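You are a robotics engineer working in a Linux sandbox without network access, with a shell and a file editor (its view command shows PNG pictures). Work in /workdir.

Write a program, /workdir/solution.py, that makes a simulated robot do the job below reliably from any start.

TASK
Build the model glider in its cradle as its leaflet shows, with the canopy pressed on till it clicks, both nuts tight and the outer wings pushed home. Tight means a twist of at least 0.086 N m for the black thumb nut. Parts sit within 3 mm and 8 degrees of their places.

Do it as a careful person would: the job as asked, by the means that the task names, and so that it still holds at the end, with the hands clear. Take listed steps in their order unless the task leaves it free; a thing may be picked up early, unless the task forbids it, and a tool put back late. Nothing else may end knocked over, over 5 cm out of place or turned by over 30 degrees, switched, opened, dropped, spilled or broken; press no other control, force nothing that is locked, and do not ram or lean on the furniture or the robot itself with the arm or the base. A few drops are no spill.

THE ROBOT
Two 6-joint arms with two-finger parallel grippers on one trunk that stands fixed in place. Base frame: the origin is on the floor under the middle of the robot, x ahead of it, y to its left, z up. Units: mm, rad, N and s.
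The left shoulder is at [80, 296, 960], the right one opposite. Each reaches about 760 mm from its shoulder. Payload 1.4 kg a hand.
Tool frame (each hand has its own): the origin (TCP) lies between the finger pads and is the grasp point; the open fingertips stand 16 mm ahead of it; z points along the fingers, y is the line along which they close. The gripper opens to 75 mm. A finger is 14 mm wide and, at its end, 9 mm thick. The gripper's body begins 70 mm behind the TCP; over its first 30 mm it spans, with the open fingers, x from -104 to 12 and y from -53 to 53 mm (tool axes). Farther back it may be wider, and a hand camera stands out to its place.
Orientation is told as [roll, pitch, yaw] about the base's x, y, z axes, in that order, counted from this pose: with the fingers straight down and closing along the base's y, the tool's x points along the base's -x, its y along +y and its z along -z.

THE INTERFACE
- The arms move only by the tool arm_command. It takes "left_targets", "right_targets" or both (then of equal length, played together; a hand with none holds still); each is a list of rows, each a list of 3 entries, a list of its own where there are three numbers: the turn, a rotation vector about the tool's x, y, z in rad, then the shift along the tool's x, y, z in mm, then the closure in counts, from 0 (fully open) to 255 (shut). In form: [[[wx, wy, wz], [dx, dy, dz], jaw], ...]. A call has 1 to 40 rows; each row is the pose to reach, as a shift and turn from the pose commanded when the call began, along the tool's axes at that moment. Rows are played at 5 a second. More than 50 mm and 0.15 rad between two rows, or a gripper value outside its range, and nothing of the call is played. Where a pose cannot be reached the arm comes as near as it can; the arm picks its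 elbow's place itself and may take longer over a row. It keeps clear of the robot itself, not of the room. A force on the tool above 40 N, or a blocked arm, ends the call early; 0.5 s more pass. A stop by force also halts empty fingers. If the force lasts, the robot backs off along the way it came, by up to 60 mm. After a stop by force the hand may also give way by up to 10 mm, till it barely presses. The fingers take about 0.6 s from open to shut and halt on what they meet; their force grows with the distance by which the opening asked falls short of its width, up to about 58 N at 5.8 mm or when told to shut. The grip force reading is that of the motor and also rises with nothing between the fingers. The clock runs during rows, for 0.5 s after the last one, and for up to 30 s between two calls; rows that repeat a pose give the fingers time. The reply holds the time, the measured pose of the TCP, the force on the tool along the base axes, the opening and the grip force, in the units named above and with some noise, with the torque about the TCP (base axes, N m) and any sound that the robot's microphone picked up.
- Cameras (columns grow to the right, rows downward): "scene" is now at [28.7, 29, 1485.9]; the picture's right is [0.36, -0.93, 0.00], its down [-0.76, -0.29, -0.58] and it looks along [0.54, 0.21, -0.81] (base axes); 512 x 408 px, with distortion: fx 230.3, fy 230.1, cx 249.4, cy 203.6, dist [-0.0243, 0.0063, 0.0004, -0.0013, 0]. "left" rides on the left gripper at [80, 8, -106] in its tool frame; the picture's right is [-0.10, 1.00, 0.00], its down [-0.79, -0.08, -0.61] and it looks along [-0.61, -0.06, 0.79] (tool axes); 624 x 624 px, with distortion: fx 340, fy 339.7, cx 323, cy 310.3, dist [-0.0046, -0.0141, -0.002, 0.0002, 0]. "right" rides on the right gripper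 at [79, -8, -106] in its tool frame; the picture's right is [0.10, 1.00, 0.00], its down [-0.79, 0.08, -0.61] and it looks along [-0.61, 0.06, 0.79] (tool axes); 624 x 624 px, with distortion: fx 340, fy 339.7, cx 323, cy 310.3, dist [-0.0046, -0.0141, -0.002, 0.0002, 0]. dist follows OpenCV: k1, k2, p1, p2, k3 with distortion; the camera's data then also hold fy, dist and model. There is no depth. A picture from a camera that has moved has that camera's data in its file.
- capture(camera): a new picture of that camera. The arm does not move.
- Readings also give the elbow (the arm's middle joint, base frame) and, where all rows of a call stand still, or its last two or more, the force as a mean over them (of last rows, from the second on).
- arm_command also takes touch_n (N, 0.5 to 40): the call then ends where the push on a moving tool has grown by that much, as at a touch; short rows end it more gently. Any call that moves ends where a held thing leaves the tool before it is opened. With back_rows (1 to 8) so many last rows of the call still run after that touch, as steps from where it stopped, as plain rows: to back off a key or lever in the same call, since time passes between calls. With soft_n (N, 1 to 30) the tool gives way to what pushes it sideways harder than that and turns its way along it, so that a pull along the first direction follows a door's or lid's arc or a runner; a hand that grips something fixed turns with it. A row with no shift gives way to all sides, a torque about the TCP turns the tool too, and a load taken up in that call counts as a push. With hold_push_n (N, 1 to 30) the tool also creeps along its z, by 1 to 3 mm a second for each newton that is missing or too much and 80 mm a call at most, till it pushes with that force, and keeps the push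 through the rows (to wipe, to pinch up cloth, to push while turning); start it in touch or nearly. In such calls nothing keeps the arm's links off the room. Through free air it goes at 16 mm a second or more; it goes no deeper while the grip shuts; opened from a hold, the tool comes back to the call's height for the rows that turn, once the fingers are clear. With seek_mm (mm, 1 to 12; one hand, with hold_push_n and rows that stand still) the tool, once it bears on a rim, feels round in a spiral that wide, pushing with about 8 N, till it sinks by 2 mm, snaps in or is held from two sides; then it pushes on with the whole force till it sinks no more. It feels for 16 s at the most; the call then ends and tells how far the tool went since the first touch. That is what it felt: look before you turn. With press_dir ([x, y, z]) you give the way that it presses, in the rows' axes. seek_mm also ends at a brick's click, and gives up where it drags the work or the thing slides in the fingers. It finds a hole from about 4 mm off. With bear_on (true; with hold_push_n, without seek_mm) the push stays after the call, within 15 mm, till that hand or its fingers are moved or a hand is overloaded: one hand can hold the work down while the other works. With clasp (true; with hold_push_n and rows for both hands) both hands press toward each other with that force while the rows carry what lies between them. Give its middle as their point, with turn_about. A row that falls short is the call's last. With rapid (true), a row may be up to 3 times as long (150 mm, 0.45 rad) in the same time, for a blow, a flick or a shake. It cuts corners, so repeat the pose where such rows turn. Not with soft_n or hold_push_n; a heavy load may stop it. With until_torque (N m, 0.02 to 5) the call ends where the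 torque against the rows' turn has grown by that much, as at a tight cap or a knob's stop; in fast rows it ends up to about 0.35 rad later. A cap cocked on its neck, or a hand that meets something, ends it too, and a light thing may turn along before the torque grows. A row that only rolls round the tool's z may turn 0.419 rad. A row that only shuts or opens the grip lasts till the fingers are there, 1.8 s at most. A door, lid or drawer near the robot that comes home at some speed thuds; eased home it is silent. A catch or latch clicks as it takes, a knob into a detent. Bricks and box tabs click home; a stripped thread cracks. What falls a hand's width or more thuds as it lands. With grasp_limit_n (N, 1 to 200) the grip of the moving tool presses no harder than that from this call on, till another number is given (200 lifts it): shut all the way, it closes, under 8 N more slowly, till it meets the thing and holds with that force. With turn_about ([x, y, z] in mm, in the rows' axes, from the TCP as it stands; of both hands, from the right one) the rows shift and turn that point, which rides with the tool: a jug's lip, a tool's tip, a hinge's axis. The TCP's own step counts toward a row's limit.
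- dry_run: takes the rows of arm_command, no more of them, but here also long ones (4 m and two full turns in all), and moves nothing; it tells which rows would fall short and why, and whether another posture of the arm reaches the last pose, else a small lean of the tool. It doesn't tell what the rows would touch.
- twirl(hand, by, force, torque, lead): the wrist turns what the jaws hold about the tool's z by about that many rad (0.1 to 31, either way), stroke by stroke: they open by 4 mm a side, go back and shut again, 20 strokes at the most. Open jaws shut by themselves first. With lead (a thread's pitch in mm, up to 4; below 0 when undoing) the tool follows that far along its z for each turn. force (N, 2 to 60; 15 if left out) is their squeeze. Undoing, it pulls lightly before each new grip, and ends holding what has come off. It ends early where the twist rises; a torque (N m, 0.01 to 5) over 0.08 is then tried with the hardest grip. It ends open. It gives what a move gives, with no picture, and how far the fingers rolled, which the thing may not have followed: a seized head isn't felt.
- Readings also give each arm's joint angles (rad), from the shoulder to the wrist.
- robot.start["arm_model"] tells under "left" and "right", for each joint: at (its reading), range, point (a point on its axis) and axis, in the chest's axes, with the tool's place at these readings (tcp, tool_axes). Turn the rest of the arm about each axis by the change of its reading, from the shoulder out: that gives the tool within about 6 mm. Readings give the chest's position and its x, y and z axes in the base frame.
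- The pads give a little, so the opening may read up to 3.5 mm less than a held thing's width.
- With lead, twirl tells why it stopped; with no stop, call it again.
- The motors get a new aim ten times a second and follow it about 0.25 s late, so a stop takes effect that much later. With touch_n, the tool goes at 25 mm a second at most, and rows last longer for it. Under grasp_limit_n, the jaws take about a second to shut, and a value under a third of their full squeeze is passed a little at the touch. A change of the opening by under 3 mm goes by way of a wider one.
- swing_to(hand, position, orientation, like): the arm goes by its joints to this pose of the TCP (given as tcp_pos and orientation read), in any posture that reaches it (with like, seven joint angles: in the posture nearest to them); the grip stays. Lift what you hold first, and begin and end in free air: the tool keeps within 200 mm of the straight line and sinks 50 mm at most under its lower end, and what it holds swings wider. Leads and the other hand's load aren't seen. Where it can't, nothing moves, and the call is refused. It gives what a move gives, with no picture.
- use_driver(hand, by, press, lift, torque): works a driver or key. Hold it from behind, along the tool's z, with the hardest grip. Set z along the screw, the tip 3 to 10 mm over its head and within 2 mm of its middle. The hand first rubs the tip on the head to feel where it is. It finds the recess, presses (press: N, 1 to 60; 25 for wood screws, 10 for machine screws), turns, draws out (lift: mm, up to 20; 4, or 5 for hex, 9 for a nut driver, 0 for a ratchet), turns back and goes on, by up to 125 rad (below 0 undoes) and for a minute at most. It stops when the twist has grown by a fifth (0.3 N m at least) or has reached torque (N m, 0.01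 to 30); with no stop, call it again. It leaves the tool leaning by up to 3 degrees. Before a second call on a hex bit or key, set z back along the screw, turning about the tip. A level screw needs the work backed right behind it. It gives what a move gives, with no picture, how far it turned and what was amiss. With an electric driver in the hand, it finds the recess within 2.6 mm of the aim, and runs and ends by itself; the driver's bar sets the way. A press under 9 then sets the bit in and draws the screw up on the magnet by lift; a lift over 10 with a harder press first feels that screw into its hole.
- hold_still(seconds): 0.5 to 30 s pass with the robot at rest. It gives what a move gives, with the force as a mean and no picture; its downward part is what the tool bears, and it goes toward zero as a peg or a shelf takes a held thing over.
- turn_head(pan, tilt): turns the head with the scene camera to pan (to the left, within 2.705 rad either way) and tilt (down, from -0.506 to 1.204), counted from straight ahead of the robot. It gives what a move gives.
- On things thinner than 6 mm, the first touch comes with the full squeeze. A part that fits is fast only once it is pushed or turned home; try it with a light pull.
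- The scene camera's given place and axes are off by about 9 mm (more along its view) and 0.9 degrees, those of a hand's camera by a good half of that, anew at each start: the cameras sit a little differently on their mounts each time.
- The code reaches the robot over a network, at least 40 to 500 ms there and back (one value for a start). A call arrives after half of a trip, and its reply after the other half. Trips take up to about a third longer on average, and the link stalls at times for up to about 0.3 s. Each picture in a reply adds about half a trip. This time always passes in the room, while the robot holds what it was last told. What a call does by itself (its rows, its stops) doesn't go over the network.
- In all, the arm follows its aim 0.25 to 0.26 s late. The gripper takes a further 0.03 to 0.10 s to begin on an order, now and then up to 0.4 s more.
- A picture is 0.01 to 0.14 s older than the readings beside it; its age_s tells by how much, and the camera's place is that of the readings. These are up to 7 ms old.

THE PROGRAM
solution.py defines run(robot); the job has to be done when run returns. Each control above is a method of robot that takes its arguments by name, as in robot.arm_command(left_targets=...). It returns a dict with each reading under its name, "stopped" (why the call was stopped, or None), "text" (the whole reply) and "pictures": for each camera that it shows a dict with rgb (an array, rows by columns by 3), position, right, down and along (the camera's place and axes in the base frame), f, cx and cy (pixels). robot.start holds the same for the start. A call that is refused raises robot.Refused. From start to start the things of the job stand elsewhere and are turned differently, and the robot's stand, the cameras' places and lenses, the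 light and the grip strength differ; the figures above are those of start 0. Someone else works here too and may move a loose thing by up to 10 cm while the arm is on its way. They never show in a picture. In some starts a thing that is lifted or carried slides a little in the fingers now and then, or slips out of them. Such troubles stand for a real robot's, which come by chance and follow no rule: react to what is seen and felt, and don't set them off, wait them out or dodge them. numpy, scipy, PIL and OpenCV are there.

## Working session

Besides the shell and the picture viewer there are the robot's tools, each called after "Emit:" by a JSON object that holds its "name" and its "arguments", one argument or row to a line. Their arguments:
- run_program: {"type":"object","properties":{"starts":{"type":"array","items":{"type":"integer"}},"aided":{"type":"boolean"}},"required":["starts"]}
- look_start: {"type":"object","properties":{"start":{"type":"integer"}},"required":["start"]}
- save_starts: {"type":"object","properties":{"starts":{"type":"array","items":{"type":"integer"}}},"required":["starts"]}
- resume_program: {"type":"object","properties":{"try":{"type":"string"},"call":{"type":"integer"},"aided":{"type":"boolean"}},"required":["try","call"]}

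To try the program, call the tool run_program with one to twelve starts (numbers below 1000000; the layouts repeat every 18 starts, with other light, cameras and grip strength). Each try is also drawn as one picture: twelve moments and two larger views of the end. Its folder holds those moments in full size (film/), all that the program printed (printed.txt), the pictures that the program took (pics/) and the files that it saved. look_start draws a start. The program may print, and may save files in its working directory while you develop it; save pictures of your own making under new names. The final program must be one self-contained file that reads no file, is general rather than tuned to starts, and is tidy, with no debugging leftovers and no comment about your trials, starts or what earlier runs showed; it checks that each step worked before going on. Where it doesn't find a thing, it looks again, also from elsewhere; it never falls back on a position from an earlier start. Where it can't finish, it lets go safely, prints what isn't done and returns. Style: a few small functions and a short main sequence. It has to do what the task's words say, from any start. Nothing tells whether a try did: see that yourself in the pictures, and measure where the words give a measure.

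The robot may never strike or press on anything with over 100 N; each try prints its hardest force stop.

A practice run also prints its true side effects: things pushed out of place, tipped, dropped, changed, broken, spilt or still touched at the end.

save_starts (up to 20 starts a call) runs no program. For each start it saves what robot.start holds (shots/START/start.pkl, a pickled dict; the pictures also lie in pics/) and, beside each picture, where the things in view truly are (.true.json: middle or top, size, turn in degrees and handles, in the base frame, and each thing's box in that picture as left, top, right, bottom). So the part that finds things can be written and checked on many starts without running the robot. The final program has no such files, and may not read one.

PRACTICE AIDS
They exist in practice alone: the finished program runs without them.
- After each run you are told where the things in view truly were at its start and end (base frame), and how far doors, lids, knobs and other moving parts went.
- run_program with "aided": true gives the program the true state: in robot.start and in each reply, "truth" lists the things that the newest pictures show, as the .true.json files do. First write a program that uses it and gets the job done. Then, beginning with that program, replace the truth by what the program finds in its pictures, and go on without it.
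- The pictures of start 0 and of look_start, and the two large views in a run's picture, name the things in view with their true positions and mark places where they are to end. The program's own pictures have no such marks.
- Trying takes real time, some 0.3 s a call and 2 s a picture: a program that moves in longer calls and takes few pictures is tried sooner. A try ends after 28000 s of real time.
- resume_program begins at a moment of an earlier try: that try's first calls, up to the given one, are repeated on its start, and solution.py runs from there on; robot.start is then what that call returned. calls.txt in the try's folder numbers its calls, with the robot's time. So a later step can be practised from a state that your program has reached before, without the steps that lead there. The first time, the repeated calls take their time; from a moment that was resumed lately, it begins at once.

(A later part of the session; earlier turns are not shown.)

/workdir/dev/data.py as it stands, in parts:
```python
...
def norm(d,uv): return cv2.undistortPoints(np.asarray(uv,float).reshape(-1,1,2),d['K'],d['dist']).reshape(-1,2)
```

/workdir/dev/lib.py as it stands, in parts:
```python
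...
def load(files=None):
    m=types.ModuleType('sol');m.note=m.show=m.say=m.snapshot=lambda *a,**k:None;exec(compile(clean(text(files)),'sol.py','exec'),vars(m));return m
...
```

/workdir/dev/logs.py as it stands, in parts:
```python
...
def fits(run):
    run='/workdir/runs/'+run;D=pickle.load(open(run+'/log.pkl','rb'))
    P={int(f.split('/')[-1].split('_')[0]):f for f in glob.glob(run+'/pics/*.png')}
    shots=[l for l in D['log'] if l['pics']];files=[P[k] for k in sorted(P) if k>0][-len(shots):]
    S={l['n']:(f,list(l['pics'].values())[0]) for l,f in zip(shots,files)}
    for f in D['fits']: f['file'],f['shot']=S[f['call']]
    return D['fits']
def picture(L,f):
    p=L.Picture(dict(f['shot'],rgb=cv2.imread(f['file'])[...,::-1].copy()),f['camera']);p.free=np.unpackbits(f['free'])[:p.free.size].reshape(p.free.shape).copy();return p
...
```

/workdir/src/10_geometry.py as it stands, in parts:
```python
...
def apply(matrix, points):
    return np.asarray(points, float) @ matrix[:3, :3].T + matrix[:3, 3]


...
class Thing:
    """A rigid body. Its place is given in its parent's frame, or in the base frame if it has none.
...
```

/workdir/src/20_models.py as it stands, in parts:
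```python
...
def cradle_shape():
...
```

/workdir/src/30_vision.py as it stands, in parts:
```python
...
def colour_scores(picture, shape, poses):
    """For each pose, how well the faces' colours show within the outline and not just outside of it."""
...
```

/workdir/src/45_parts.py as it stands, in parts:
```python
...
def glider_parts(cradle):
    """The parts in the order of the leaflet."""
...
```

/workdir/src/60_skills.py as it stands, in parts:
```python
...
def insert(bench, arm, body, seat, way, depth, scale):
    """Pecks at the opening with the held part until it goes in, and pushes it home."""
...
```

```bash
cd /workdir; export OMP_NUM_THREADS=1; sed -n '/^70 /,/^128 /p' runs/021_start3/notes.txt | grep -v FIT | sed 's/ F \[[^]]*\] T \[[^]]*\]//; s/ rot \[[^]]*\]//' | cut -c1-120; cat dev/jt.py
```

```text
71 poise r z805.7 err [-1.7 -0.7 -4.2] lag [0.5 -0.3 -1.2] dj [0 2 2 -4 -4 -2] w34.9
72 poise r z804.9 err [-1.6 -0.2 -5.0] lag [1.6 -0.3 2.5] dj [-1 -1 -7 5 -4 1] w34.9
73 poise r z807.6 err [-2.3 -1.5 -2.3] lag [3.4 1.1 3.2] dj [-1 -6 3 -15 -6 1] w34.9
74 poise r z809.7 err [0.7 0.4 -0.1] lag [2.0 0.2 2.7] dj [0 -5 2 -6 -9 -3] w34.9
75 poise r z809.7 err [-0.3 -0.2 -0.2] lag [2.5 0.6 2.7] dj [-1 -8 8 -15 -4 -1] w34.9
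76 adv 9.9 3.9 r z807.7 err [2.2 1.8 9.9] lag [0.2 -1.2 -1.2] dj [-2 -2 8 -7 0 -1] w34.9
77 PECK fuselage [-0.0 -0.0 0.0] left 9.4 !!
78 poise r z807.7 err [-1.6 -1.1 -4.2] lag [0.4 0.1 -1.2] dj [0 2 2 -6 -1 -1] w34.9
79 poise r z809.2 err [-0.6 -1.2 -2.7] lag [0.5 1.0 0.2] dj [1 -3 6 -10 -0 -1] w34.9
80 poise r z808.7 err [-1.2 -1.3 -3.2] lag [1.5 2.0 2.6] dj [2 -5 2 -10 -3 -1] w34.9
81 poise r z809.3 err [-2.1 0.2 -2.6] lag [3.2 1.4 4.2] dj [-0 -8 2 -11 -6 -2] w34.9
82 poise r z811.9 err [-0.3 0.3 -0.0] lag [2.9 1.1 3.4] dj [-1 -5 -1 -8 -4 -1] w34.9
83 adv 10.4 2.5 r z808.4 err [1.1 -0.2 10.4] lag [1.8 1.3 0.9] dj [0 -0 -1 -7 -2 0] w34.9
84 adv 8.2 3.3 r z806.2 err [-0.6 -0.1 8.2] lag [3.5 1.2 0.1] dj [-1 2 0 -16 -4 0] w34.9
85 adv 8.1 6.2 r z806.1 err [-0.6 -0.2 8.1] lag [3.5 1.4 -2.8] dj [-2 7 1 -22 -2 2] w34.9
86 PECK fuselage [-0.0 -0.0 0.0] left 8.0 !!
87 poise r z805.8 err [-1.7 -0.7 -4.6] lag [0.5 -0.3 -0.8] dj [0 4 -5 3 -4 1] w34.9
88 poise r z808.0 err [-1.9 0.0 -2.3] lag [1.9 -0.5 0.1] dj [-1 -2 4 -10 -5 2] w34.9
89 poise r z806.4 err [-1.3 -0.6 -4.0] lag [2.6 0.0 3.4] dj [-1 -3 -7 2 -7 -0] w34.9
90 poise r z810.9 err [-0.5 -2.0 0.6] lag [2.8 1.8 1.6] dj [2 -2 2 -15 -9 -2] w34.9
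91 poise r z810.5 err [-0.0 -0.5 0.2] lag [2.6 1.7 1.6] dj [1 0 -4 -8 -4 -1] w34.9
92 adv 10.5 3.8 r z808.3 err [1.2 0.8 10.5] lag [1.4 1.0 -2.2] dj [1 4 3 -14 -3 -1] w34.9
93 PECK fuselage [0.4 0.4 -0.0] left 10.3 !!
94 poise r z808.2 err [-1.6 -0.1 -4.6] lag [0.3 -0.9 -0.7] dj [-1 1 1 -1 -1 2] w34.9
95 poise r z809.1 err [-1.0 -1.5 -3.7] lag [0.9 0.5 1.5] dj [1 -2 -1 -2 -3 1] w34.9
96 poise r z809.3 err [-1.9 -1.3 -3.5] lag [2.6 1.4 3.9] dj [0 -5 -3 -5 -5 1] w34.9
97 poise r z812.8 err [0.4 -0.2 0.0] lag [1.5 1.2 2.8] dj [2 -6 2 -7 -7 -2] w34.9
98 adv 12.5 3.6 r z810.5 err [0.4 0.8 12.5] lag [1.1 0.4 -0.8] dj [-0 -0 6 -12 -1 2] w34.9
99 PECK fuselage [0.1 -0.6 -0.0] left 11.8 !!
100 poise r z808.5 err [-0.9 -2.1 -5.6] lag [-0.3 1.0 0.2] dj [2 0 -1 -1 0 0] w34.9
101 poise r z809.5 err [-2.3 -1.1 -4.6] lag [1.7 1.5 3.1] dj [0 -4 -2 -4 -1 0] w34.9
102 poise r z810.9 err [-1.9 -1.1 -3.2] lag [2.9 2.2 4.8] dj [-0 -7 -3 -7 -1 2] w34.9
103 poise r z815.7 err [1.3 0.2 1.6] lag [1.0 1.7 2.3] dj [2 -11 15 -21 -2 2] w34.9
104 poise r z811.3 err [-0.2 -1.3 -2.8] lag [1.6 3.0 5.6] dj [3 -9 -2 -5 -2 1] w34.9
105 adv 11.7 4.2 r z809.6 err [-0.1 0.2 11.7] lag [1.7 2.8 1.4] dj [3 3 -10 -3 -3 1] w34.9
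106 PECK fuselage [-0.9 0.5 0.0] left 11.5 !!
107 poise r z808.0 err [-3.0 -2.0 -5.8] lag [1.9 1.0 0.5] dj [-1 5 -11 2 -0 0] w34.9
108 poise r z810.2 err [-2.4 -1.4 -3.6] lag [3.4 1.8 2.2] dj [-2 -5 4 -18 1 0] w34.9
109 poise r z812.5 err [0.3 1.2 -1.4] lag [2.3 0.2 2.5] dj [-2 -7 7 -12 -2 -0] w34.9
110 poise r z812.1 err [0.1 -0.2 -1.8] lag [2.2 0.7 3.9] dj [0 -10 7 -12 -6 -2] w34.9
111 poise r z811.5 err [-0.8 -0.3 -2.3] lag [3.0 0.9 5.7] dj [-1 -10 -0 -6 -3 1] w34.9
112 adv 13.3 5.6 r z811.2 err [2.2 -0.1 13.3] lag [0.8 1.0 0.1] dj [1 -0 2 -8 -2 3] w34.9
113 PECK fuselage [1.4 0.1 -0.0] left 11.8 !!
114 poise r z808.0 err [0.4 -0.6 -6.1] lag [-1.7 -0.5 0.8] dj [2 1 -7 16 -2 -2] w34.9
115 poise r z810.1 err [-3.0 -1.3 -4.0] lag [1.5 0.6 2.9] dj [-0 -3 -6 3 -2 -2] w34.9
116 poise r z813.1 err [-1.5 -0.3 -1.0] lag [2.1 0.6 2.7] dj [-1 -5 1 -7 -2 2] w34.9
117 poise r z813.0 err [-0.9 -0.8 -1.2] lag [2.6 1.3 3.5] dj [-0 -7 2 -11 -3 4] w34.9
118 poise r z813.4 err [-0.2 -0.1 -0.7] lag [2.5 1.1 3.9] dj [0 -6 -1 -7 -4 6] w34.9
119 adv 13.5 3.9 r z811.4 err [2.1 0.2 13.5] lag [0.4 0.9 0.0] dj [2 -1 4 -8 -4 1] w34.9
120 PECK fuselage [-1.1 -0.8 0.0] left 13.7 !!
121 poise r z810.9 err [-2.5 -2.6 -5.2] lag [1.4 1.6 -0.3] dj [1 -1 5 -15 -1 -2] w34.9
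122 poise r z811.4 err [-0.1 -1.7 -4.6] lag [0.7 2.5 2.8] dj [3 -5 1 -7 -1 -1] w34.9
123 poise r z812.5 err [-1.4 -0.8 -3.5] lag [2.1 2.8 4.8] dj [2 -8 -1 -8 -3 -0] w34.9
124 poise r z817.2 err [0.3 1.2 1.2] lag [1.3 1.3 2.6] dj [2 -9 10 -14 -4 -1] w34.9
125 poise r z815.3 err [-0.4 0.1 -0.7] lag [1.8 1.6 3.7] dj [1 -11 10 -17 -4 0] w34.9
126 adv 17.1 5.6 r z814.9 err [1.1 1.2 17.1] lag [0.7 0.4 -1.9] dj [1 -6 22 -29 -5 2] w34.9
127 PECK fuselage [0.1 1.1 0.0] left 17.3 !!
128 poise r z810.3 err [-2.0 -1.6 -4.0] lag [0.8 0.6 -1.3] dj [0 4 -2 -5 -1 -0] w34.9
"""joint-level command/reading history of dev runs"""
import sys,pickle,re,numpy as np; sys.path.insert(0,'/workdir/dev')
import lib
from scipy.spatial.transform import Rotation as R
L=lib.load(40)
def history(run):
    D=pickle.load(open('/workdir/runs/%s/log.pkl'%run,'rb'))['log'];cmd={};last={};out=[]
    for l in D:
        rep=l['rep'];Q={}
        for h,s in(('left',1),('right',-1)):
            if h+'_tcp_pos' in rep: Q[h]=L.pose(np.array(rep[h+'_tcp_pos'])-(60,300*s,960),R.from_euler('xyz',rep[h+'_orientation']).as_matrix()@L.DOWN)
        if l['name']=='swing_to':
            h=l['kw']['hand'];s=1 if h=='left' else -1
            cmd[h]=L.pose(np.array(l['kw']['position'])-(60,300*s,960),R.from_euler('xyz',l['kw']['orientation']).as_matrix()@L.DOWN)
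        if l['name']=='arm_command':
            h='left' if 'left_targets' in l['kw'] else 'right';rows=l['kw'][h+'_targets']
            if h in cmd:
                a0=cmd[h];path=[L.inverse(a0@L.from_step(np.r_[r[1],r[0]])) for r in rows];cmd[h]=a0@L.from_step(np.r_[rows[-1][1],rows[-1][0]])
                if rep.get('stopped'): cmd[h]=Q[h]
                elif h in last: out.append(dict(n=l['n'],h=h,a0=L.inverse(a0),a1=path[-1],path=np.array(path),q0=L.inverse(last[h]),q1=L.inverse(Q[h]),F=np.array(rep[h+'_wrist_force']),jaw=rows[-1][2],qr=rep.get(h+'_joint angles'),t=rep['time']))
        last.update(Q)
    return out
if __name__=='__main__':
    import cv2
    H=[x for s in (14,0,12,5,9) for x in history('018_start%d'%s)];print(len(H))
    pickle.dump(H,open('/tmp/H.pkl','wb'))
    H=[x for x in H if abs(x['a1']-x['a0']).max()<0.05 and np.linalg.norm(x['F'])<5]
    ims=[]
    for j in range(6):
        im=np.full((420,420,3),255,'u1');S=10
        for k in range(-20,21,5):
            cv2.line(im,(210+k*S,0),(210+k*S,420),(225,225,225) if k else (120,120,120));cv2.line(im,(0,210+k*S),(420,210+k*S),(225,225,225) if k else (120,120,120))
        for x in H:
            d=(x['a1'][j]-x['q0'][j])*1000;m=(x['q1'][j]-x['q0'][j])*1000
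            cv2.circle(im,(int(210+d*S),int(210-m*S)),1,(200,0,0) if x['h']=='left' else (0,0,220),-1)
        cv2.putText(im,'J%d  x: aim-q0  y: q1-q0 (5 mrad grid)'%(j+1),(5,15),0,.45,(0,0,0));ims.append(im)
    cv2.imwrite('/tmp/m1.png',np.vstack([np.hstack(ims[:3]),np.hstack(ims[3:])]))
```

```bash
cd /workdir; export OMP_NUM_THREADS=1; python3 dev/fits.py 310 021_14:134-172:weight 021_5:163-182:weight 021_3:315-330:weight 021_0:707-722:'wing nut' 021_8:82-95:canopy 021_12:383-390:canopy; grep -E "FIT weight" runs/021_start14/notes.txt | cut -c1-140 | head -20
```

```text
33 FIT weight q0.66 at [420.2 -7.0 740.0] [0.0 -0.0 25.1] moved [0.0 0.0 0.0] [0.0 0.0 0.0]
137 FIT weight q0.71 at [421.3 -8.7 739.8] [0.0 -0.0 25.1] moved [1.1 -1.7 -0.2] [0.0 0.0 0.1]
141 FIT weight q0.00 at [421.3 -8.7 740.0] [0.0 0.0 25.1] moved [0.0 0.0 0.0] [0.0 0.0 0.0]
147 FIT weight q0.49 at [490.7 -256.9 740.0] [0.0 0.0 -166.0] moved [0.0 0.0 0.0] [0.0 0.0 0.0]
150 FIT weight q0.66 at [420.0 -6.9 739.9] [0.0 0.0 -120.3] moved [0.0 0.0 0.0] [0.0 0.0 0.0]
153 FIT weight q0.75 at [420.8 -8.6 739.9] [0.0 0.0 -120.2] moved [0.8 -1.7 -0.1] [0.0 0.0 0.2]
157 FIT weight q0.00 at [420.8 -8.6 740.0] [-0.0 -0.0 -120.2] moved [0.0 0.0 0.0] [0.0 0.0 0.0]
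166 FIT weight q0.65 at [420.5 -6.6 740.0] [-0.0 -0.0 112.0] moved [0.0 0.0 0.0] [0.0 0.0 0.0]
169 FIT weight q0.78 at [421.1 -8.3 739.9] [0.0 0.0 111.9] moved [0.6 -1.7 -0.1] [-0.0 0.0 -0.1]
172 FIT weight q0.00 at [421.1 -8.3 740.0] [0.0 0.0 111.9] moved [0.0 0.0 0.0] [0.0 0.0 0.0]
```

View /tmp/m1.png

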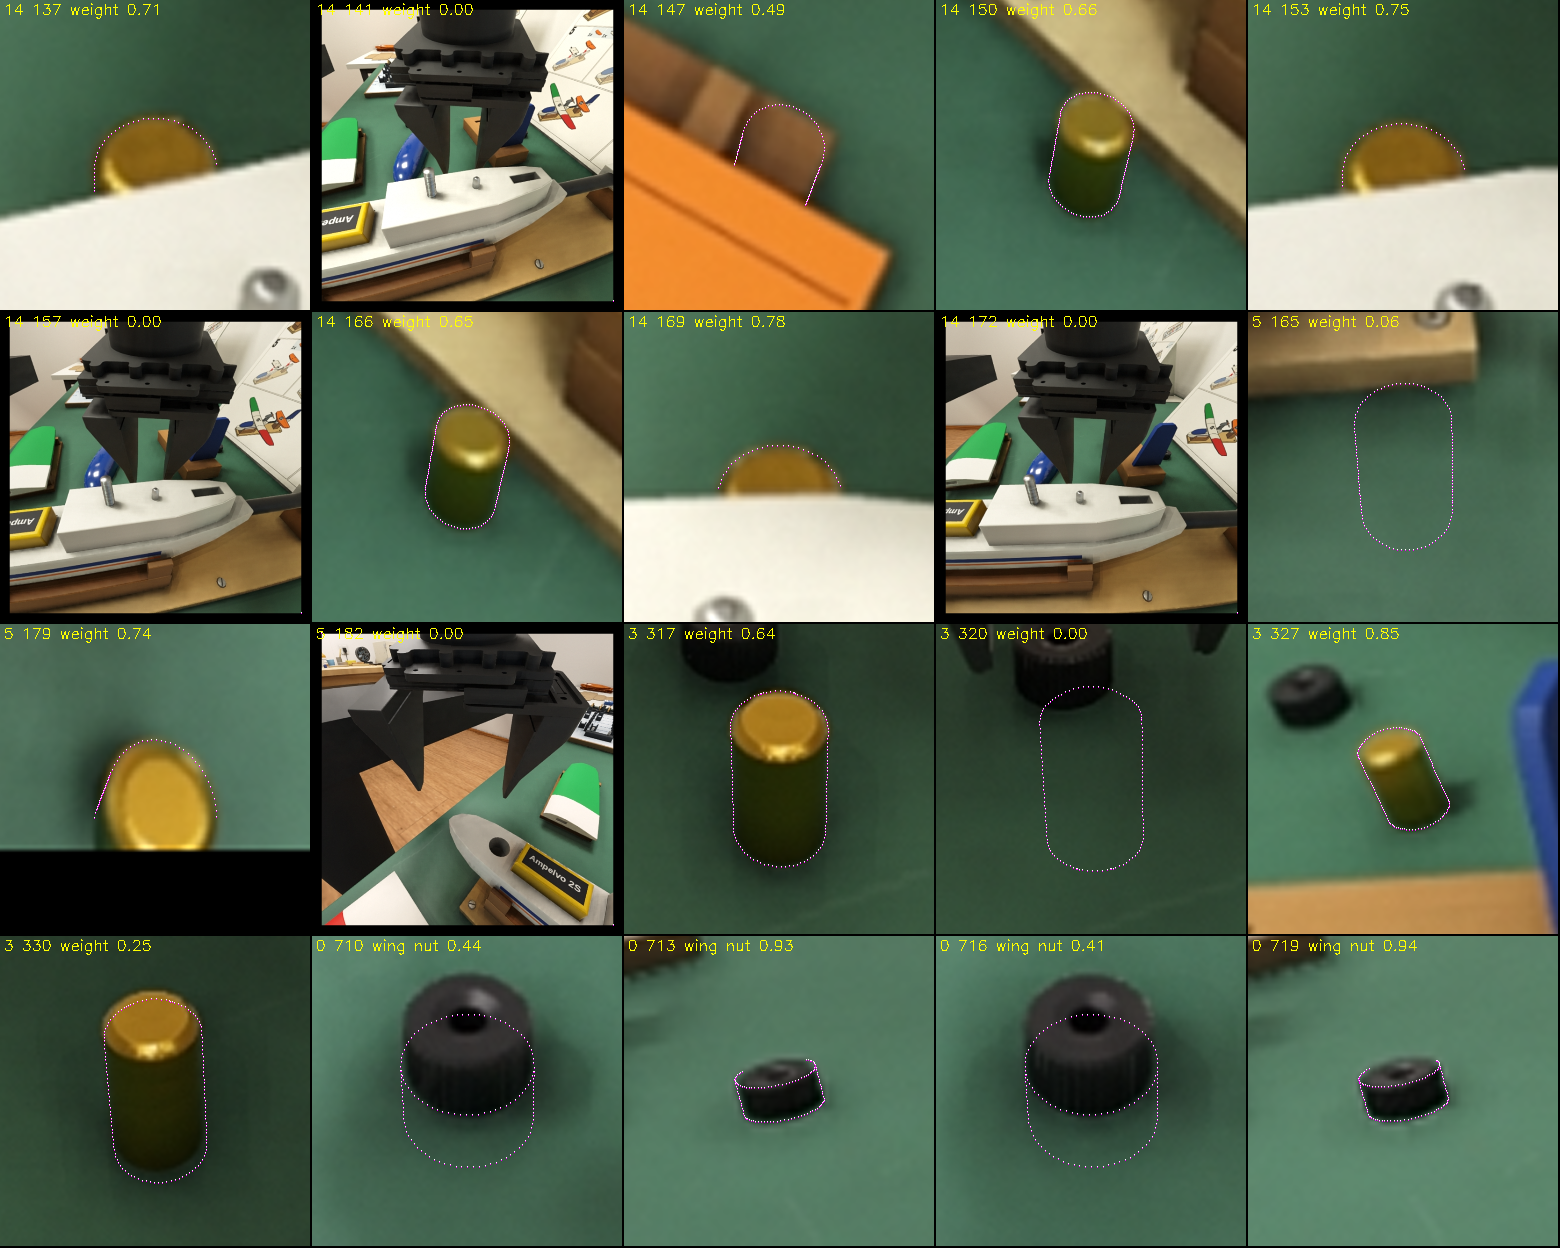

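```bash
cd /workdir; export OMP_NUM_THREADS=1; grep -E "FIT pod" runs/021_start10/notes.txt runs/021_start4/notes.txt runs/021_start8/notes.txt | cut -c1-100; for s in 14 5 12 3 0; do grep -m2 -E "FIT pod" runs/021_start$s/notes.txt | cut -c1-60; done;  python3 dev/fits.py 310 021_10:0-90:pod 021_4:0-90:pod
```

```text
runs/021_start10/notes.txt:49 FIT pod q0.59 at [427.8 185.0 739.3] [-0.1 -0.1 -161.4] moved [0.0 0.0
runs/021_start10/notes.txt:57 FIT pod q0.58 at [429.9 182.9 739.1] [-0.1 -0.1 -161.6] moved [0.0 0.0
runs/021_start10/notes.txt:65 FIT pod q0.60 at [429.9 181.3 739.8] [-0.1 -0.2 -161.8] moved [0.0 0.0
runs/021_start4/notes.txt:51 FIT pod q0.51 at [449.9 165.6 739.2] [-0.0 -0.1 113.8] moved [0.0 0.0 0
runs/021_start4/notes.txt:69 FIT pod q0.59 at [444.3 168.4 739.4] [-0.1 -0.1 113.0] moved [0.0 0.0 0
runs/021_start8/notes.txt:36 FIT pod q0.60 at [637.1 343.4 739.3] [-0.0 0.0 -21.6] moved [0.0 0.0 0.
runs/021_start8/notes.txt:39 FIT pod q0.67 at [638.6 347.3 738.9] [0.0 0.1 -15.7] moved [0.0 0.0 0.0
33 FIT pod q0.46 at [600.9 -537.0 740.0] [0.0 0.0 102.7] mov
35 FIT pod q0.69 at [414.9 286.9 739.4] [0.1 -0.1 -93.7] mov
30 FIT pod q0.71 at [478.7 190.0 739.2] [0.0 0.1 32.4] moved
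800 FIT pod q0.67 at [482.6 193.0 739.6] [-0.1 0.0 31.9] mov
35 FIT pod q0.66 at [530.4 107.2 739.6] [-0.1 -0.1 -147.0] m
75 FIT pod q0.67 at [529.0 106.2 738.5] [0.1 0.0 -147.1] mov
35 FIT pod q0.66 at [447.9 335.1 739.1] [-0.0 0.0 -18.8] mov
1227 FIT pod q0.68 at [449.3 334.5 737.3] [-0.1 0.2 -19.0] m
41 FIT pod q0.75 at [473.5 201.1 739.6] [0.0 -0.0 -179.4] mo
51 FIT pod q0.73 at [474.4 199.9 739.4] [0.1 0.1 -179.7] mov
```

View /tmp/m1.png

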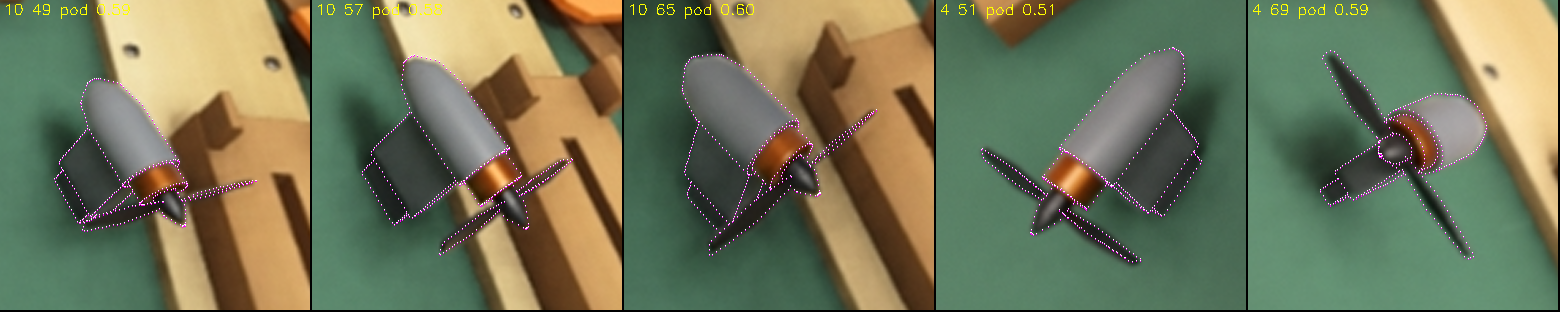

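```bash
cd /workdir; export OMP_NUM_THREADS=1; cat > /tmp/s1.py <<'E'
import sys,pickle,numpy as np; sys.path.insert(0,'/workdir/dev')
import lib,logs,re
L=lib.load()
cr=L.Thing('cradle',L.cradle_shape());parts=L.glider_parts(cr)
rows=[]
for s in (14,3,0,12,5,8,10,4):
    run='021_start%d'%s;F=logs.fits(run);D=pickle.load(open('/workdir/runs/%s/log.pkl'%run,'rb'))['log'];T={e['n']:e['rep'].get('truth') for e in D}
    off=None
    for f in F:
        if f['name'] in parts and np.allclose(f['pose'],f['before']) and f['q']>0.44:
            part=parts[f['name']];p=logs.picture(L,f);mid=L.apply(f['pose'],part.shape.middle)
            key={'wing nut':'nut','tail nut':'nut','green wing':'green outer','red wing':'red outer'}.get(f['name'],f['name'])
            c=[np.array(t['centre']) for n in range(f['at'],0,-1) for t in T.get(n) or [] if key in t['name'] and 'holder' not in t['name']]
            d=min([np.linalg.norm((x-mid)[:2]) for x in c] or [999])
            cs=L.colour_scores(p,part.shape,f['pose'][None])[0]
            rows.append((f['name'],d<40,f['q'],cs,s,f['at'],np.linalg.norm(p.eye-mid)))
for n in parts:
    print(n,'TRUE',' '.join('%.2f/%.2f'%r[2:4] for r in sorted(rows,key=lambda r:r[2]) if r[0]==n and r[1]));print('    FALSE',' '.join('%.2f/%.2f(%d:%d)'%r[2:6] for r in rows if r[0]==n and not r[1]))
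E
python3 /tmp/s1.py
```

```text
fuselage TRUE 0.49/0.46 0.51/0.51 0.57/0.67 0.65/0.64 0.78/0.57 0.82/0.67 0.82/0.68 0.83/0.47 0.85/0.47 0.86/0.70 0.89/0.61
    FALSE 
battery TRUE 0.66/0.34 0.71/0.43 0.74/0.42 0.75/0.43 0.77/0.22 0.80/0.30 0.82/0.29 0.92/0.40
    FALSE 
weight TRUE 0.63/0.59 0.65/0.55 0.66/0.53 0.66/0.59 0.68/0.64 0.68/0.53 0.72/0.67 0.73/0.52 0.73/0.56 0.74/0.55 0.82/0.45 0.84/0.53 0.85/0.48 0.85/0.54
    FALSE 0.49/0.23(14:147) 0.56/0.36(5:33) 0.60/0.23(5:192) 0.50/0.36(8:36)
canopy TRUE 0.65/0.43 0.68/0.41 0.74/0.52 0.76/0.65 0.81/0.66 0.85/0.68 0.86/0.79 0.86/0.69 0.87/0.70 0.88/0.76 0.93/0.81
    FALSE 
tailplane TRUE 0.46/0.42 0.46/0.61 0.47/0.60 0.47/0.63 0.47/0.48 0.48/0.31 0.48/0.57 0.48/0.29 0.48/0.64 0.51/0.45 0.52/0.45 0.56/0.49 0.57/0.55 0.75/0.22 0.80/0.33 0.84/0.47 0.93/0.86 0.93/0.91 0.94/0.66 0.94/0.88 0.95/0.84 0.96/0.74
    FALSE 
wing centre TRUE 0.79/0.88 0.83/0.86 0.85/0.76 0.85/0.83 0.87/0.75 0.89/0.79 0.89/0.79 0.90/0.83
    FALSE 
wing nut TRUE 0.61/0.50 0.74/0.71 0.88/0.79 0.89/0.76 0.91/0.80 0.92/0.69 0.92/0.61 0.93/0.77 0.93/0.63 0.94/0.63 0.95/0.66
    FALSE 0.46/0.63(5:30)
tail nut TRUE 0.50/0.60 0.61/0.50 0.86/0.79 0.88/0.75 0.88/0.83 0.90/0.69 0.91/0.63 0.92/0.75 0.92/0.75 0.95/0.76
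    FALSE 0.48/0.59(0:30) 0.46/0.63(5:30) 0.49/0.68(8:36) 0.54/0.69(4:43) 0.46/0.51(4:51)
fin TRUE 0.82/0.42 0.82/0.51 0.88/0.44 0.90/0.58 0.90/0.61 0.91/0.59 0.92/0.47 0.93/0.54
    FALSE 
pod TRUE 0.51/0.46 0.58/0.47 0.59/0.46 0.59/0.37 0.60/0.46 0.60/0.35 0.66/0.49 0.66/0.55 0.67/0.36 0.69/0.60 0.71/0.36 0.75/0.41
    FALSE 0.46/0.39(14:33)
green wing TRUE 0.85/0.84 0.91/0.87 0.93/0.85 0.95/0.89 0.97/0.87 0.97/0.86 0.98/0.85 0.98/0.51
    FALSE 
red wing TRUE 0.51/0.58 0.55/0.44 0.55/0.81 0.62/0.75 0.62/0.77 0.80/0.57 0.88/0.85 0.90/0.69 0.90/0.83 0.92/0.82 0.92/0.80 0.93/0.84 0.94/0.78 0.97/0.53 0.98/0.57
    FALSE 
```

```bash
cd /workdir; grep -l "left the tool" runs/*/notes.txt; for f in $(grep -l "left the tool" runs/*/notes.txt); do echo "== $f"; grep -B3 -m2 "left the tool" $f | cut -c1-170; done; grep -h "heard" runs/*/notes.txt | sed 's/.*heard/heard/' | sort | uniq -c
```

```text
runs/016_start14/notes.txt
runs/017_start14/notes.txt
runs/018_start5/notes.txt
runs/021_start12/notes.txt
== runs/016_start14/notes.txt
559 open r z823.9 err [2.2 -1.6 -1.6] rot [-0.2 0.1 0.4] lag [-2.3 1.6 -0.5] F [-0 -0 0] T [-0.01 -0.03 0.02] dj [4 -10 22 -9 1 -13] w26.5
561  s r z826.2 err [0.6 -0.4 0.2] rot [-0.1 0.2 0.2] lag [-3.6 2.0 -1.2] F [1 1 0] T [-0.02 0.02 0.01] dj [3 -13 31 -19 11 -2] w26.5
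562 shut 30 r z825.4 err [0.1 -0.6 -0.0] rot [-0.1 0.2 0.4] lag [-3.1 2.3 -0.4] F [-5 -1 0] T [-0.02 -0.06 0.01] dj [3 -12 25 -16 10 -7] w16.8
563   >> arm_command stopped in row 19 (right hand): the held thing left the tool; the commanded pose is now the measured one | stopped in row 19 (right hand): the held t
== runs/017_start14/notes.txt
523 turned 6.21 r z845.5 err [2.7 -1.9 0.8] rot [-0.3 -0.5 107.3] lag [0.0 0.0 0.0] F [-0 -0 0] T [0.05 -0.10 -0.06] dj [0 0 0 0 0 0] w15.9
525 back r z845.3 err [0.5 -0.1 0.6] rot [-0.1 0.1 -0.1] lag [-0.6 0.1 1.4] F [0 -0 0] T [-0.02 0.02 -0.03] dj [1 -6 3 0 1 1] w27.0
526 shut 200 r z845.5 err [0.2 -0.4 0.8] rot [-0.2 0.1 -0.1] lag [-0.3 0.4 1.3] F [-0 -1 -0] T [0.04 -0.01 -0.01] dj [0 -5 3 -1 2 0] w16.5
528   >> arm_command stopped in row 7 (right hand): the held thing left the tool; the commanded pose is now the measured one | stopped in row 7 (right hand): the held thi
== runs/018_start5/notes.txt
572 adv 16.2 l z851.1 err [0.4 -0.3 16.2] rot [-0.2 -0.1 0.1] lag [-1.9 -0.0 -4.1] F [1 0 2] T [0.04 0.02 0.01] dj [0 8 5 -3 -5 1] w54.7
573 adv 13.3 l z848.2 err [-0.2 0.3 13.3] rot [-0.1 0.2 0.2] lag [-2.1 -0.3 -3.3] F [3 -0 0] T [0.04 0.04 0.02] dj [-2 7 3 1 -2 -2] w54.4
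574 adv 11.6 l z846.5 err [-0.8 -0.5 11.6] rot [-0.0 0.2 -0.4] lag [-1.8 0.3 -3.7] F [-2 0 0] T [-0.04 -0.02 0.03] dj [-1 6 6 -4 -0 4] w54.4
575   >> arm_command stopped in row 4 (left hand): the held thing left the tool; the commanded pose is now the measured one | stopped in row 4 (left hand): the held thing
575 TROUBLE wing centre the left arm was stopped: stopped in row 4 (left hand): the held thing left the tool; the commanded pose is now the measured one !!
== runs/021_start12/notes.txt
1427 poise r z773.5 err [-0.1 -1.9 -0.9] rot [-0.0 0.1 0.0] lag [-1.0 4.5 -1.4] F [-2 0 2] T [-0.09 0.02 0.02] dj [9 5 -0 -3 5 -10] w63.6
1428 shut 56.0 r z773.9 err [-0.7 0.4 -0.5] rot [0.1 -0.0 0.2] lag [-0.4 2.3 -1.8] F [1 -0 2] T [-0.08 0.06 0.04] dj [5 6 -2 -1 2 -10] w54.8
1429 lift r z779.0 err [-2.2 -0.5 -2.9] rot [-0.1 0.5 -0.0] lag [2.7 2.9 5.3] F [0 -1 -0] T [0.01 -0.05 0.07] dj [5 -8 -7 4 3 -11] w54.8
1430   >> arm_command stopped in row 5 (right hand): the held thing left the tool; the commanded pose is now the measured one | stopped in row 5 (right hand): the held th
1430 TROUBLE red wing the right arm was stopped: stopped in row 5 (right hand): the held thing left the tool; the commanded pose is now the measured one !!
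      6 heard: snap
```

```bash
cd /workdir; export OMP_NUM_THREADS=1; cat > /tmp/s2.py <<'E'
# jumps of things that no hand was near (someone else moved them)
import sys,pickle,numpy as np
for s in (14,3,0,12,5,8,10,4):
    D=pickle.load(open('/workdir/runs/021_start%d/log.pkl'%s,'rb'))['log'];last={};out=[]
    for e in D:
        for t in e['rep'].get('truth') or []:
            if 'nut' in t['name']: continue
            c=np.array(t['centre']);n=t['name']
            if n in last and np.linalg.norm(c-last[n][0])>8 and abs(c[2]-last[n][0][2])<2 and c[2]<790 and e['n']-last[n][1]<12:
                h=min(np.linalg.norm(np.array(e['rep'].get(k+'_tcp_pos',[0,0,0]))-last[n][0]) for k in('left','right'))
                out.append('%d %s d=%s yaw%+d hand%.0f'%(e['n'],n,(c-last[n][0])[:2],t['yaw']-last[n][2],h))
            last[n]=(c,e['n'],t['yaw'])
    print(s,out)
E
python3 /tmp/s2.py
```

```text
14 ['3 spruce spar d=[23.  0.] yaw+0 hand322']
3 ['42 spruce spar d=[23.  0.] yaw+0 hand383', '236 spruce spar d=[23.  0.] yaw+0 hand263', '237 spruce spar d=[-23.   0.] yaw+0 hand1168', '237 spruce spar d=[23.  0.] yaw+0 hand1156', '238 spruce spar d=[-23.   0.] yaw+0 hand267', '238 spruce spar d=[23.  0.] yaw+0 hand262', '239 spruce spar d=[-23.   0.] yaw+0 hand261', '239 spruce spar d=[23.  0.] yaw+0 hand255', '240 spruce spar d=[-23.   0.] yaw+0 hand1168', '240 spruce spar d=[23.  0.] yaw+0 hand1156', '241 spruce spar d=[-23.   0.] yaw+0 hand261', '241 spruce spar d=[23.  0.] yaw+0 hand256', '242 spruce spar d=[-23.   0.] yaw+0 hand258', '242 spruce spar d=[23.  0.] yaw+0 hand253', '243 spruce spar d=[-23.   0.] yaw+0 hand259', '243 spruce spar d=[23.  0.] yaw+0 hand253', '244 spruce spar d=[-23.   0.] yaw+0 hand259', '244 spruce spar d=[23.  0.] yaw+0 hand253', '245 spruce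 spar d=[-23.   0.] yaw+0 hand258', '245 spruce spar d=[23.  0.] yaw+0 hand253', '246 spruce spar d=[-23.   0.] yaw+0 hand258', '246 spruce spar d=[23.  0.] yaw+0 hand253', '247 spruce spar d=[-23.   0.] yaw+0 hand260', '247 spruce spar d=[23.  0.] yaw+0 hand254', '248 spruce spar d=[-23.   0.] yaw+0 hand261', '248 spruce spar d=[23.  0.] yaw+0 hand256', '249 spruce spar d=[-23.   0.] yaw+0 hand1168', '249 spruce spar d=[23.  0.] yaw+0 hand1156', '317 brass nose weight d=[ 12. -32.] yaw+2 hand985', '318 brass nose weight d=[ 15. -45.] yaw+1 hand79', '695 spruce spar d=[23.  0.] yaw+0 hand369', '696 spruce spar d=[-23.   0.] yaw+0 hand1168', '696 spruce spar d=[23.  0.] yaw+0 hand1156', '697 spruce spar d=[-23.   0.] yaw+0 hand369', '697 spruce spar d=[23.  0.] yaw+0 hand369', '698 spruce spar d=[-23.   0.] yaw+0 hand363', '698 spruce spar d=[23.  0.] yaw+0 hand363', '699 spruce spar d=[-23.   0.] yaw+0 hand1168', '699 spruce spar d=[23.  0.] yaw+0 hand1156', '700 spruce spar d=[-23.   0.] yaw+0 hand363', '700 spruce spar d=[23.  0.] yaw+0 hand363', '701 spruce spar d=[-23.   0.] yaw+0 hand362', '701 spruce spar d=[23.  0.] yaw+0 hand362', '702 spruce spar d=[-23.   0.] yaw+0 hand362', '702 spruce spar d=[23.  0.] yaw+0 hand362', '703 spruce spar d=[-23.   0.] yaw+0 hand362', '703 spruce spar d=[23.  0.] yaw+0 hand362', '704 spruce spar d=[-23.   0.] yaw+0 hand362', '704 spruce spar d=[23.  0.] yaw+0 hand362', '705 spruce spar d=[-23.   0.] yaw+0 hand362', '705 spruce spar d=[23.  0.] yaw+0 hand362', '706 spruce spar d=[-23.   0.] yaw+0 hand362', '706 spruce spar d=[23.  0.] yaw+0 hand362', '707 spruce spar d=[-23.   0.] yaw+0 hand363', '707 spruce spar d=[23.  0.] yaw+0 hand363', '708 spruce spar d=[-23.   0.] yaw+0 hand1168', '708 spruce spar d=[23.  0.] yaw+0 hand1156',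 '912 spruce spar d=[-23.   0.] yaw+0 hand360', '913 spruce spar d=[23.  0.] yaw+0 hand1156', '913 spruce spar d=[-23.   0.] yaw+0 hand1168', '914 spruce spar d=[23.  0.] yaw+0 hand360', '914 spruce spar d=[-23.   0.] yaw+0 hand360', '915 spruce spar d=[23.  0.] yaw+0 hand360', '915 spruce spar d=[-23.   0.] yaw+0 hand360', '916 spruce spar d=[23.  0.] yaw+0 hand360', '916 spruce spar d=[-23.   0.] yaw+0 hand360', '917 spruce spar d=[23.  0.] yaw+0 hand361', '917 spruce spar d=[-23.   0.] yaw+0 hand360', '918 spruce spar d=[23.  0.] yaw+0 hand361', '918 spruce spar d=[-23.   0.] yaw+0 hand360', '919 spruce spar d=[23.  0.] yaw+0 hand360', '919 spruce spar d=[-23.   0.] yaw+0 hand359', '920 spruce spar d=[23.  0.] yaw+0 hand360', '920 spruce spar d=[-23.   0.] yaw+0 hand359', '921 spruce spar d=[23.  0.] yaw+0 hand361', '921 spruce spar d=[-23.   0.] yaw+0 hand361', '922 spruce spar d=[23.  0.] yaw+0 hand361', '922 spruce spar d=[-23.   0.] yaw+0 hand361', '923 spruce spar d=[23.  0.] yaw+0 hand1156', '923 spruce spar d=[-23.   0.] yaw+0 hand1168', '924 spruce spar d=[23.  0.] yaw+0 hand362', '925 spruce spar d=[-23.   0.] yaw+0 hand1168', '925 spruce spar d=[23.  0.] yaw+0 hand1156', '926 spruce spar d=[-23.   0.] yaw+0 hand362', '926 spruce spar d=[23.  0.] yaw+0 hand362', '927 spruce spar d=[-23.   0.] yaw+0 hand359', '928 spruce spar d=[23.  0.] yaw+0 hand359', '928 spruce spar d=[-23.   0.] yaw+0 hand358', '929 spruce spar d=[23.  0.] yaw+0 hand1156', '929 spruce spar d=[-23.   0.] yaw+0 hand1168', '930 spruce spar d=[23.  0.] yaw+0 hand358', '930 spruce spar d=[-23.   0.] yaw+0 hand358', '931 spruce spar d=[23.  0.] yaw+0 hand357', '931 spruce spar d=[-23.   0.] yaw+0 hand357', '932 spruce spar d=[23.  0.] yaw+0 hand358', '932 spruce spar d=[-23.   0.] yaw+0 hand357',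 '933 spruce spar d=[23.  0.] yaw+0 hand358', '933 spruce spar d=[-23.   0.] yaw+0 hand358', '934 spruce spar d=[23.  0.] yaw+0 hand359', '934 spruce spar d=[-23.   0.] yaw+0 hand358', '935 spruce spar d=[23.  0.] yaw+0 hand358', '935 spruce spar d=[-23.   0.] yaw+0 hand357', '936 spruce spar d=[23.  0.] yaw+0 hand357', '936 spruce spar d=[-23.   0.] yaw+0 hand357', '937 spruce spar d=[23.  0.] yaw+0 hand359', '937 spruce spar d=[-23.   0.] yaw+0 hand358', '938 spruce spar d=[23.  0.] yaw+0 hand1156', '938 spruce spar d=[-23.   0.] yaw+0 hand1168', '1227 spruce spar d=[23.  0.] yaw+0 hand1156', '1228 spruce spar d=[-23.   0.] yaw+0 hand353', '1228 spruce spar d=[23.  0.] yaw+0 hand342', '1229 spruce spar d=[-23.   0.] yaw+0 hand346', '1229 spruce spar d=[23.  0.] yaw+0 hand336', '1230 spruce spar d=[-23.   0.] yaw+0 hand1168', '1230 spruce spar d=[23.  0.] yaw+0 hand1156', '1231 spruce spar d=[-23.   0.] yaw+0 hand347', '1231 spruce spar d=[23.  0.] yaw+0 hand336', '1232 spruce spar d=[-23.   0.] yaw+0 hand345', '1232 spruce spar d=[23.  0.] yaw+0 hand335', '1233 spruce spar d=[-23.   0.] yaw+0 hand345', '1233 spruce spar d=[23.  0.] yaw+0 hand334', '1234 spruce spar d=[-23.   0.] yaw+0 hand345', '1234 spruce spar d=[23.  0.] yaw+0 hand335', '1235 spruce spar d=[-23.   0.] yaw+0 hand346', '1235 spruce spar d=[23.  0.] yaw+0 hand336', '1236 spruce spar d=[-23.   0.] yaw+0 hand348', '1236 spruce spar d=[23.  0.] yaw+0 hand338', '1237 spruce spar d=[-23.   0.] yaw+0 hand350', '1237 spruce spar d=[23.  0.] yaw+0 hand339', '1238 spruce spar d=[-23.   0.] yaw+0 hand1168', '1238 spruce spar d=[23.  0.] yaw+0 hand1156']
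0 ['43 spruce spar d=[23.  0.] yaw+0 hand1213', '63 spruce spar d=[23.  0.] yaw+0 hand1213', '64 spruce spar d=[-23.   0.] yaw+0 hand265', '64 spruce spar d=[23.  0.] yaw+0 hand253', '65 spruce spar d=[-23.   0.] yaw+0 hand266', '65 spruce spar d=[23.  0.] yaw+0 hand254', '66 spruce spar d=[-23.   0.] yaw+0 hand266', '66 spruce spar d=[23.  0.] yaw+0 hand254', '67 spruce spar d=[-23.   0.] yaw+0 hand266', '67 spruce spar d=[23.  0.] yaw+0 hand254', '68 spruce spar d=[-23.   0.] yaw+0 hand265', '68 spruce spar d=[23.  0.] yaw+0 hand254', '69 spruce spar d=[-23.   0.] yaw+0 hand265', '69 spruce spar d=[23.  0.] yaw+0 hand254', '70 spruce spar d=[-23.   0.] yaw+0 hand266', '70 spruce spar d=[23.  0.] yaw+0 hand254', '71 spruce spar d=[-23.   0.] yaw+0 hand266', '71 spruce spar d=[23.  0.] yaw+0 hand255', '72 spruce spar d=[-23.   0.] yaw+0 hand271', '72 spruce spar d=[23.  0.] yaw+0 hand259', '73 spruce spar d=[-23.   0.] yaw+0 hand272', '73 spruce spar d=[23.  0.] yaw+0 hand261', '74 spruce spar d=[-23.   0.] yaw+0 hand272', '74 spruce spar d=[23.  0.] yaw+0 hand260', '75 spruce spar d=[-23.   0.] yaw+0 hand1225', '75 spruce spar d=[23.  0.] yaw+0 hand1213', '590 spruce spar d=[23.  0.] yaw+0 hand1213', '606 spruce spar d=[23.  0.] yaw+0 hand1213', '614 spruce spar d=[-23.   0.] yaw+0 hand1225', '638 spruce spar d=[23.  0.] yaw+0 hand1213', '654 spruce spar d=[23.  0.] yaw+0 hand1213', '662 spruce spar d=[-23.   0.] yaw+0 hand1225', '1100 spruce spar d=[23.  0.] yaw+0 hand270', '1101 spruce spar d=[-23.   0.] yaw+0 hand1225', '1101 spruce spar d=[23.  0.] yaw+0 hand1213', '1102 spruce spar d=[-23.   0.] yaw+0 hand281', '1102 spruce spar d=[23.  0.] yaw+0 hand269', '1103 spruce spar d=[-23.   0.] yaw+0 hand275', '1103 spruce spar d=[23.  0.] yaw+0 hand263', '1104 spruce spar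 d=[-23.   0.] yaw+0 hand1225', '1104 spruce spar d=[23.  0.] yaw+0 hand1213', '1105 spruce spar d=[-23.   0.] yaw+0 hand275', '1105 spruce spar d=[23.  0.] yaw+0 hand263', '1106 spruce spar d=[-23.   0.] yaw+0 hand274', '1106 spruce spar d=[23.  0.] yaw+0 hand262', '1107 spruce spar d=[-23.   0.] yaw+0 hand273', '1107 spruce spar d=[23.  0.] yaw+0 hand261', '1108 spruce spar d=[-23.   0.] yaw+0 hand273', '1108 spruce spar d=[23.  0.] yaw+0 hand261', '1109 spruce spar d=[-23.   0.] yaw+0 hand274', '1109 spruce spar d=[23.  0.] yaw+0 hand262', '1110 spruce spar d=[-23.   0.] yaw+0 hand277', '1110 spruce spar d=[23.  0.] yaw+0 hand265', '1111 spruce spar d=[-23.   0.] yaw+0 hand280', '1111 spruce spar d=[23.  0.] yaw+0 hand268', '1112 spruce spar d=[-23.   0.] yaw+0 hand1225', '1112 spruce spar d=[23.  0.] yaw+0 hand1213', '1359 spruce spar d=[23.  0.] yaw+0 hand1213', '1385 spruce spar d=[23.  0.] yaw+0 hand1213', '1401 spruce spar d=[23.  0.] yaw+0 hand1213', '1409 spruce spar d=[-23.   0.] yaw+0 hand1225']
12 ['3 spruce spar d=[23.  0.] yaw+0 hand395']
5 ['50 spruce spar d=[23.  0.] yaw+0 hand238', '51 spruce spar d=[-23.   0.] yaw+0 hand1170', '51 spruce spar d=[23.  0.] yaw+0 hand1159', '52 spruce spar d=[-23.   0.] yaw+0 hand238', '52 spruce spar d=[23.  0.] yaw+0 hand237', '53 spruce spar d=[-23.   0.] yaw+0 hand229', '53 spruce spar d=[23.  0.] yaw+0 hand228', '54 spruce spar d=[-23.   0.] yaw+0 hand227', '54 spruce spar d=[23.  0.] yaw+0 hand226', '55 spruce spar d=[-23.   0.] yaw+0 hand1170', '55 spruce spar d=[23.  0.] yaw+0 hand1159', '56 spruce spar d=[-23.   0.] yaw+0 hand227', '56 spruce spar d=[23.  0.] yaw+0 hand226', '57 spruce spar d=[-23.   0.] yaw+0 hand227', '57 spruce spar d=[23.  0.] yaw+0 hand225', '58 spruce spar d=[-23.   0.] yaw+0 hand226', '58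 spruce spar d=[23.  0.] yaw+0 hand225', '59 spruce spar d=[-23.   0.] yaw+0 hand227', '59 spruce spar d=[23.  0.] yaw+0 hand226', '60 spruce spar d=[-23.   0.] yaw+0 hand226', '60 spruce spar d=[23.  0.] yaw+0 hand225', '61 spruce spar d=[-23.   0.] yaw+0 hand226', '61 spruce spar d=[23.  0.] yaw+0 hand225', '62 spruce spar d=[-23.   0.] yaw+0 hand227', '62 spruce spar d=[23.  0.] yaw+0 hand226', '63 spruce spar d=[-23.   0.] yaw+0 hand230', '63 spruce spar d=[23.  0.] yaw+0 hand228', '64 spruce spar d=[-23.   0.] yaw+0 hand1170', '64 spruce spar d=[23.  0.] yaw+0 hand1159', '65 spruce spar d=[-23.   0.] yaw+0 hand242', '65 spruce spar d=[23.  0.] yaw+0 hand236', '66 spruce spar d=[-23.   0.] yaw+0 hand1170', '66 spruce spar d=[23.  0.] yaw+0 hand1159', '67 spruce spar d=[-23.   0.] yaw+0 hand239', '67 spruce spar d=[23.  0.] yaw+0 hand233', '68 spruce spar d=[-23.   0.] yaw+0 hand240', '68 spruce spar d=[23.  0.] yaw+0 hand234', '69 spruce spar d=[-23.   0.] yaw+0 hand240', '69 spruce spar d=[23.  0.] yaw+0 hand235', '70 spruce spar d=[-23.   0.] yaw+0 hand240', '70 spruce spar d=[23.  0.] yaw+0 hand234', '71 spruce spar d=[-23.   0.] yaw+0 hand239', '71 spruce spar d=[23.  0.] yaw+0 hand234', '72 spruce spar d=[-23.   0.] yaw+0 hand238', '72 spruce spar d=[23.  0.] yaw+0 hand232', '73 spruce spar d=[-23.   0.] yaw+0 hand238', '73 spruce spar d=[23.  0.] yaw+0 hand233', '74 spruce spar d=[-23.   0.] yaw+0 hand238', '74 spruce spar d=[23.  0.] yaw+0 hand233', '75 spruce spar d=[-23.   0.] yaw+0 hand240', '75 spruce spar d=[23.  0.] yaw+0 hand234', '76 spruce spar d=[-23.   0.] yaw+0 hand240', '76 spruce spar d=[23.  0.] yaw+0 hand234', '77 spruce spar d=[-23.   0.] yaw+0 hand240', '77 spruce spar d=[23.  0.] yaw+0 hand235', '78 spruce spar d=[-23.   0.] yaw+0 hand1170',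 '78 spruce spar d=[23.  0.] yaw+0 hand1159', '79 spruce spar d=[-23.   0.] yaw+0 hand462', '164 brass nose weight d=[-20. -14.] yaw+0 hand72', '165 brass nose weight d=[-30. -21.] yaw+4 hand830', '166 brass nose weight d=[-11.  -8.] yaw+0 hand502', '196 spruce spar d=[23.  0.] yaw+0 hand385', '197 spruce spar d=[-23.   0.] yaw+0 hand1170', '243 spruce spar d=[23.  0.] yaw+0 hand243', '244 spruce spar d=[-23.   0.] yaw+0 hand1170', '244 spruce spar d=[23.  0.] yaw+0 hand1159', '245 spruce spar d=[-23.   0.] yaw+0 hand247', '245 spruce spar d=[23.  0.] yaw+0 hand242', '246 spruce spar d=[-23.   0.] yaw+0 hand241', '246 spruce spar d=[23.  0.] yaw+0 hand236', '247 spruce spar d=[-23.   0.] yaw+0 hand240', '247 spruce spar d=[23.  0.] yaw+0 hand235', '248 spruce spar d=[-23.   0.] yaw+0 hand1170', '248 spruce spar d=[23.  0.] yaw+0 hand1159', '249 spruce spar d=[-23.   0.] yaw+0 hand241', '249 spruce spar d=[23.  0.] yaw+0 hand236', '250 spruce spar d=[-23.   0.] yaw+0 hand240', '250 spruce spar d=[23.  0.] yaw+0 hand235', '251 spruce spar d=[-23.   0.] yaw+0 hand239', '251 spruce spar d=[23.  0.] yaw+0 hand234', '252 spruce spar d=[-23.   0.] yaw+0 hand239', '252 spruce spar d=[23.  0.] yaw+0 hand234', '253 spruce spar d=[-23.   0.] yaw+0 hand240', '253 spruce spar d=[23.  0.] yaw+0 hand234', '254 spruce spar d=[-23.   0.] yaw+0 hand239', '254 spruce spar d=[23.  0.] yaw+0 hand234', '255 spruce spar d=[-23.   0.] yaw+0 hand241', '255 spruce spar d=[23.  0.] yaw+0 hand235', '256 spruce spar d=[-23.   0.] yaw+0 hand241', '256 spruce spar d=[23.  0.] yaw+0 hand235', '257 spruce spar d=[-23.   0.] yaw+0 hand1170', '257 spruce spar d=[23.  0.] yaw+0 hand1159']
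8 ['72 spruce spar d=[23.  0.] yaw+0 hand309', '73 spruce spar d=[-23.   0.] yaw+0 hand1168', '73 spruce spar d=[23.  0.] yaw+0 hand1156']
10 []
4 ['16 spruce spar d=[23.  0.] yaw+0 hand431', '41 spruce spar d=[23.  0.] yaw+0 hand433', '44 spruce spar d=[-23.   0.] yaw+0 hand382', '54 spruce spar d=[23.  0.] yaw+0 hand431', '57 spruce spar d=[-23.   0.] yaw+0 hand448', '57 spruce spar d=[23.  0.] yaw+0 hand431', '60 spruce spar d=[-23.   0.] yaw+0 hand452', '68 spruce spar d=[23.  0.] yaw+0 hand317', '69 spruce spar d=[-23.   0.] yaw+0 hand1142', '76 spruce spar d=[23.  0.] yaw+0 hand382', '77 spruce spar d=[-23.   0.] yaw+0 hand1142', '78 spruce spar d=[23.  0.] yaw+0 hand431', '81 spruce spar d=[-23.   0.] yaw+0 hand449', '81 spruce spar d=[23.  0.] yaw+0 hand432', '84 spruce spar d=[-23.   0.] yaw+0 hand444']
```

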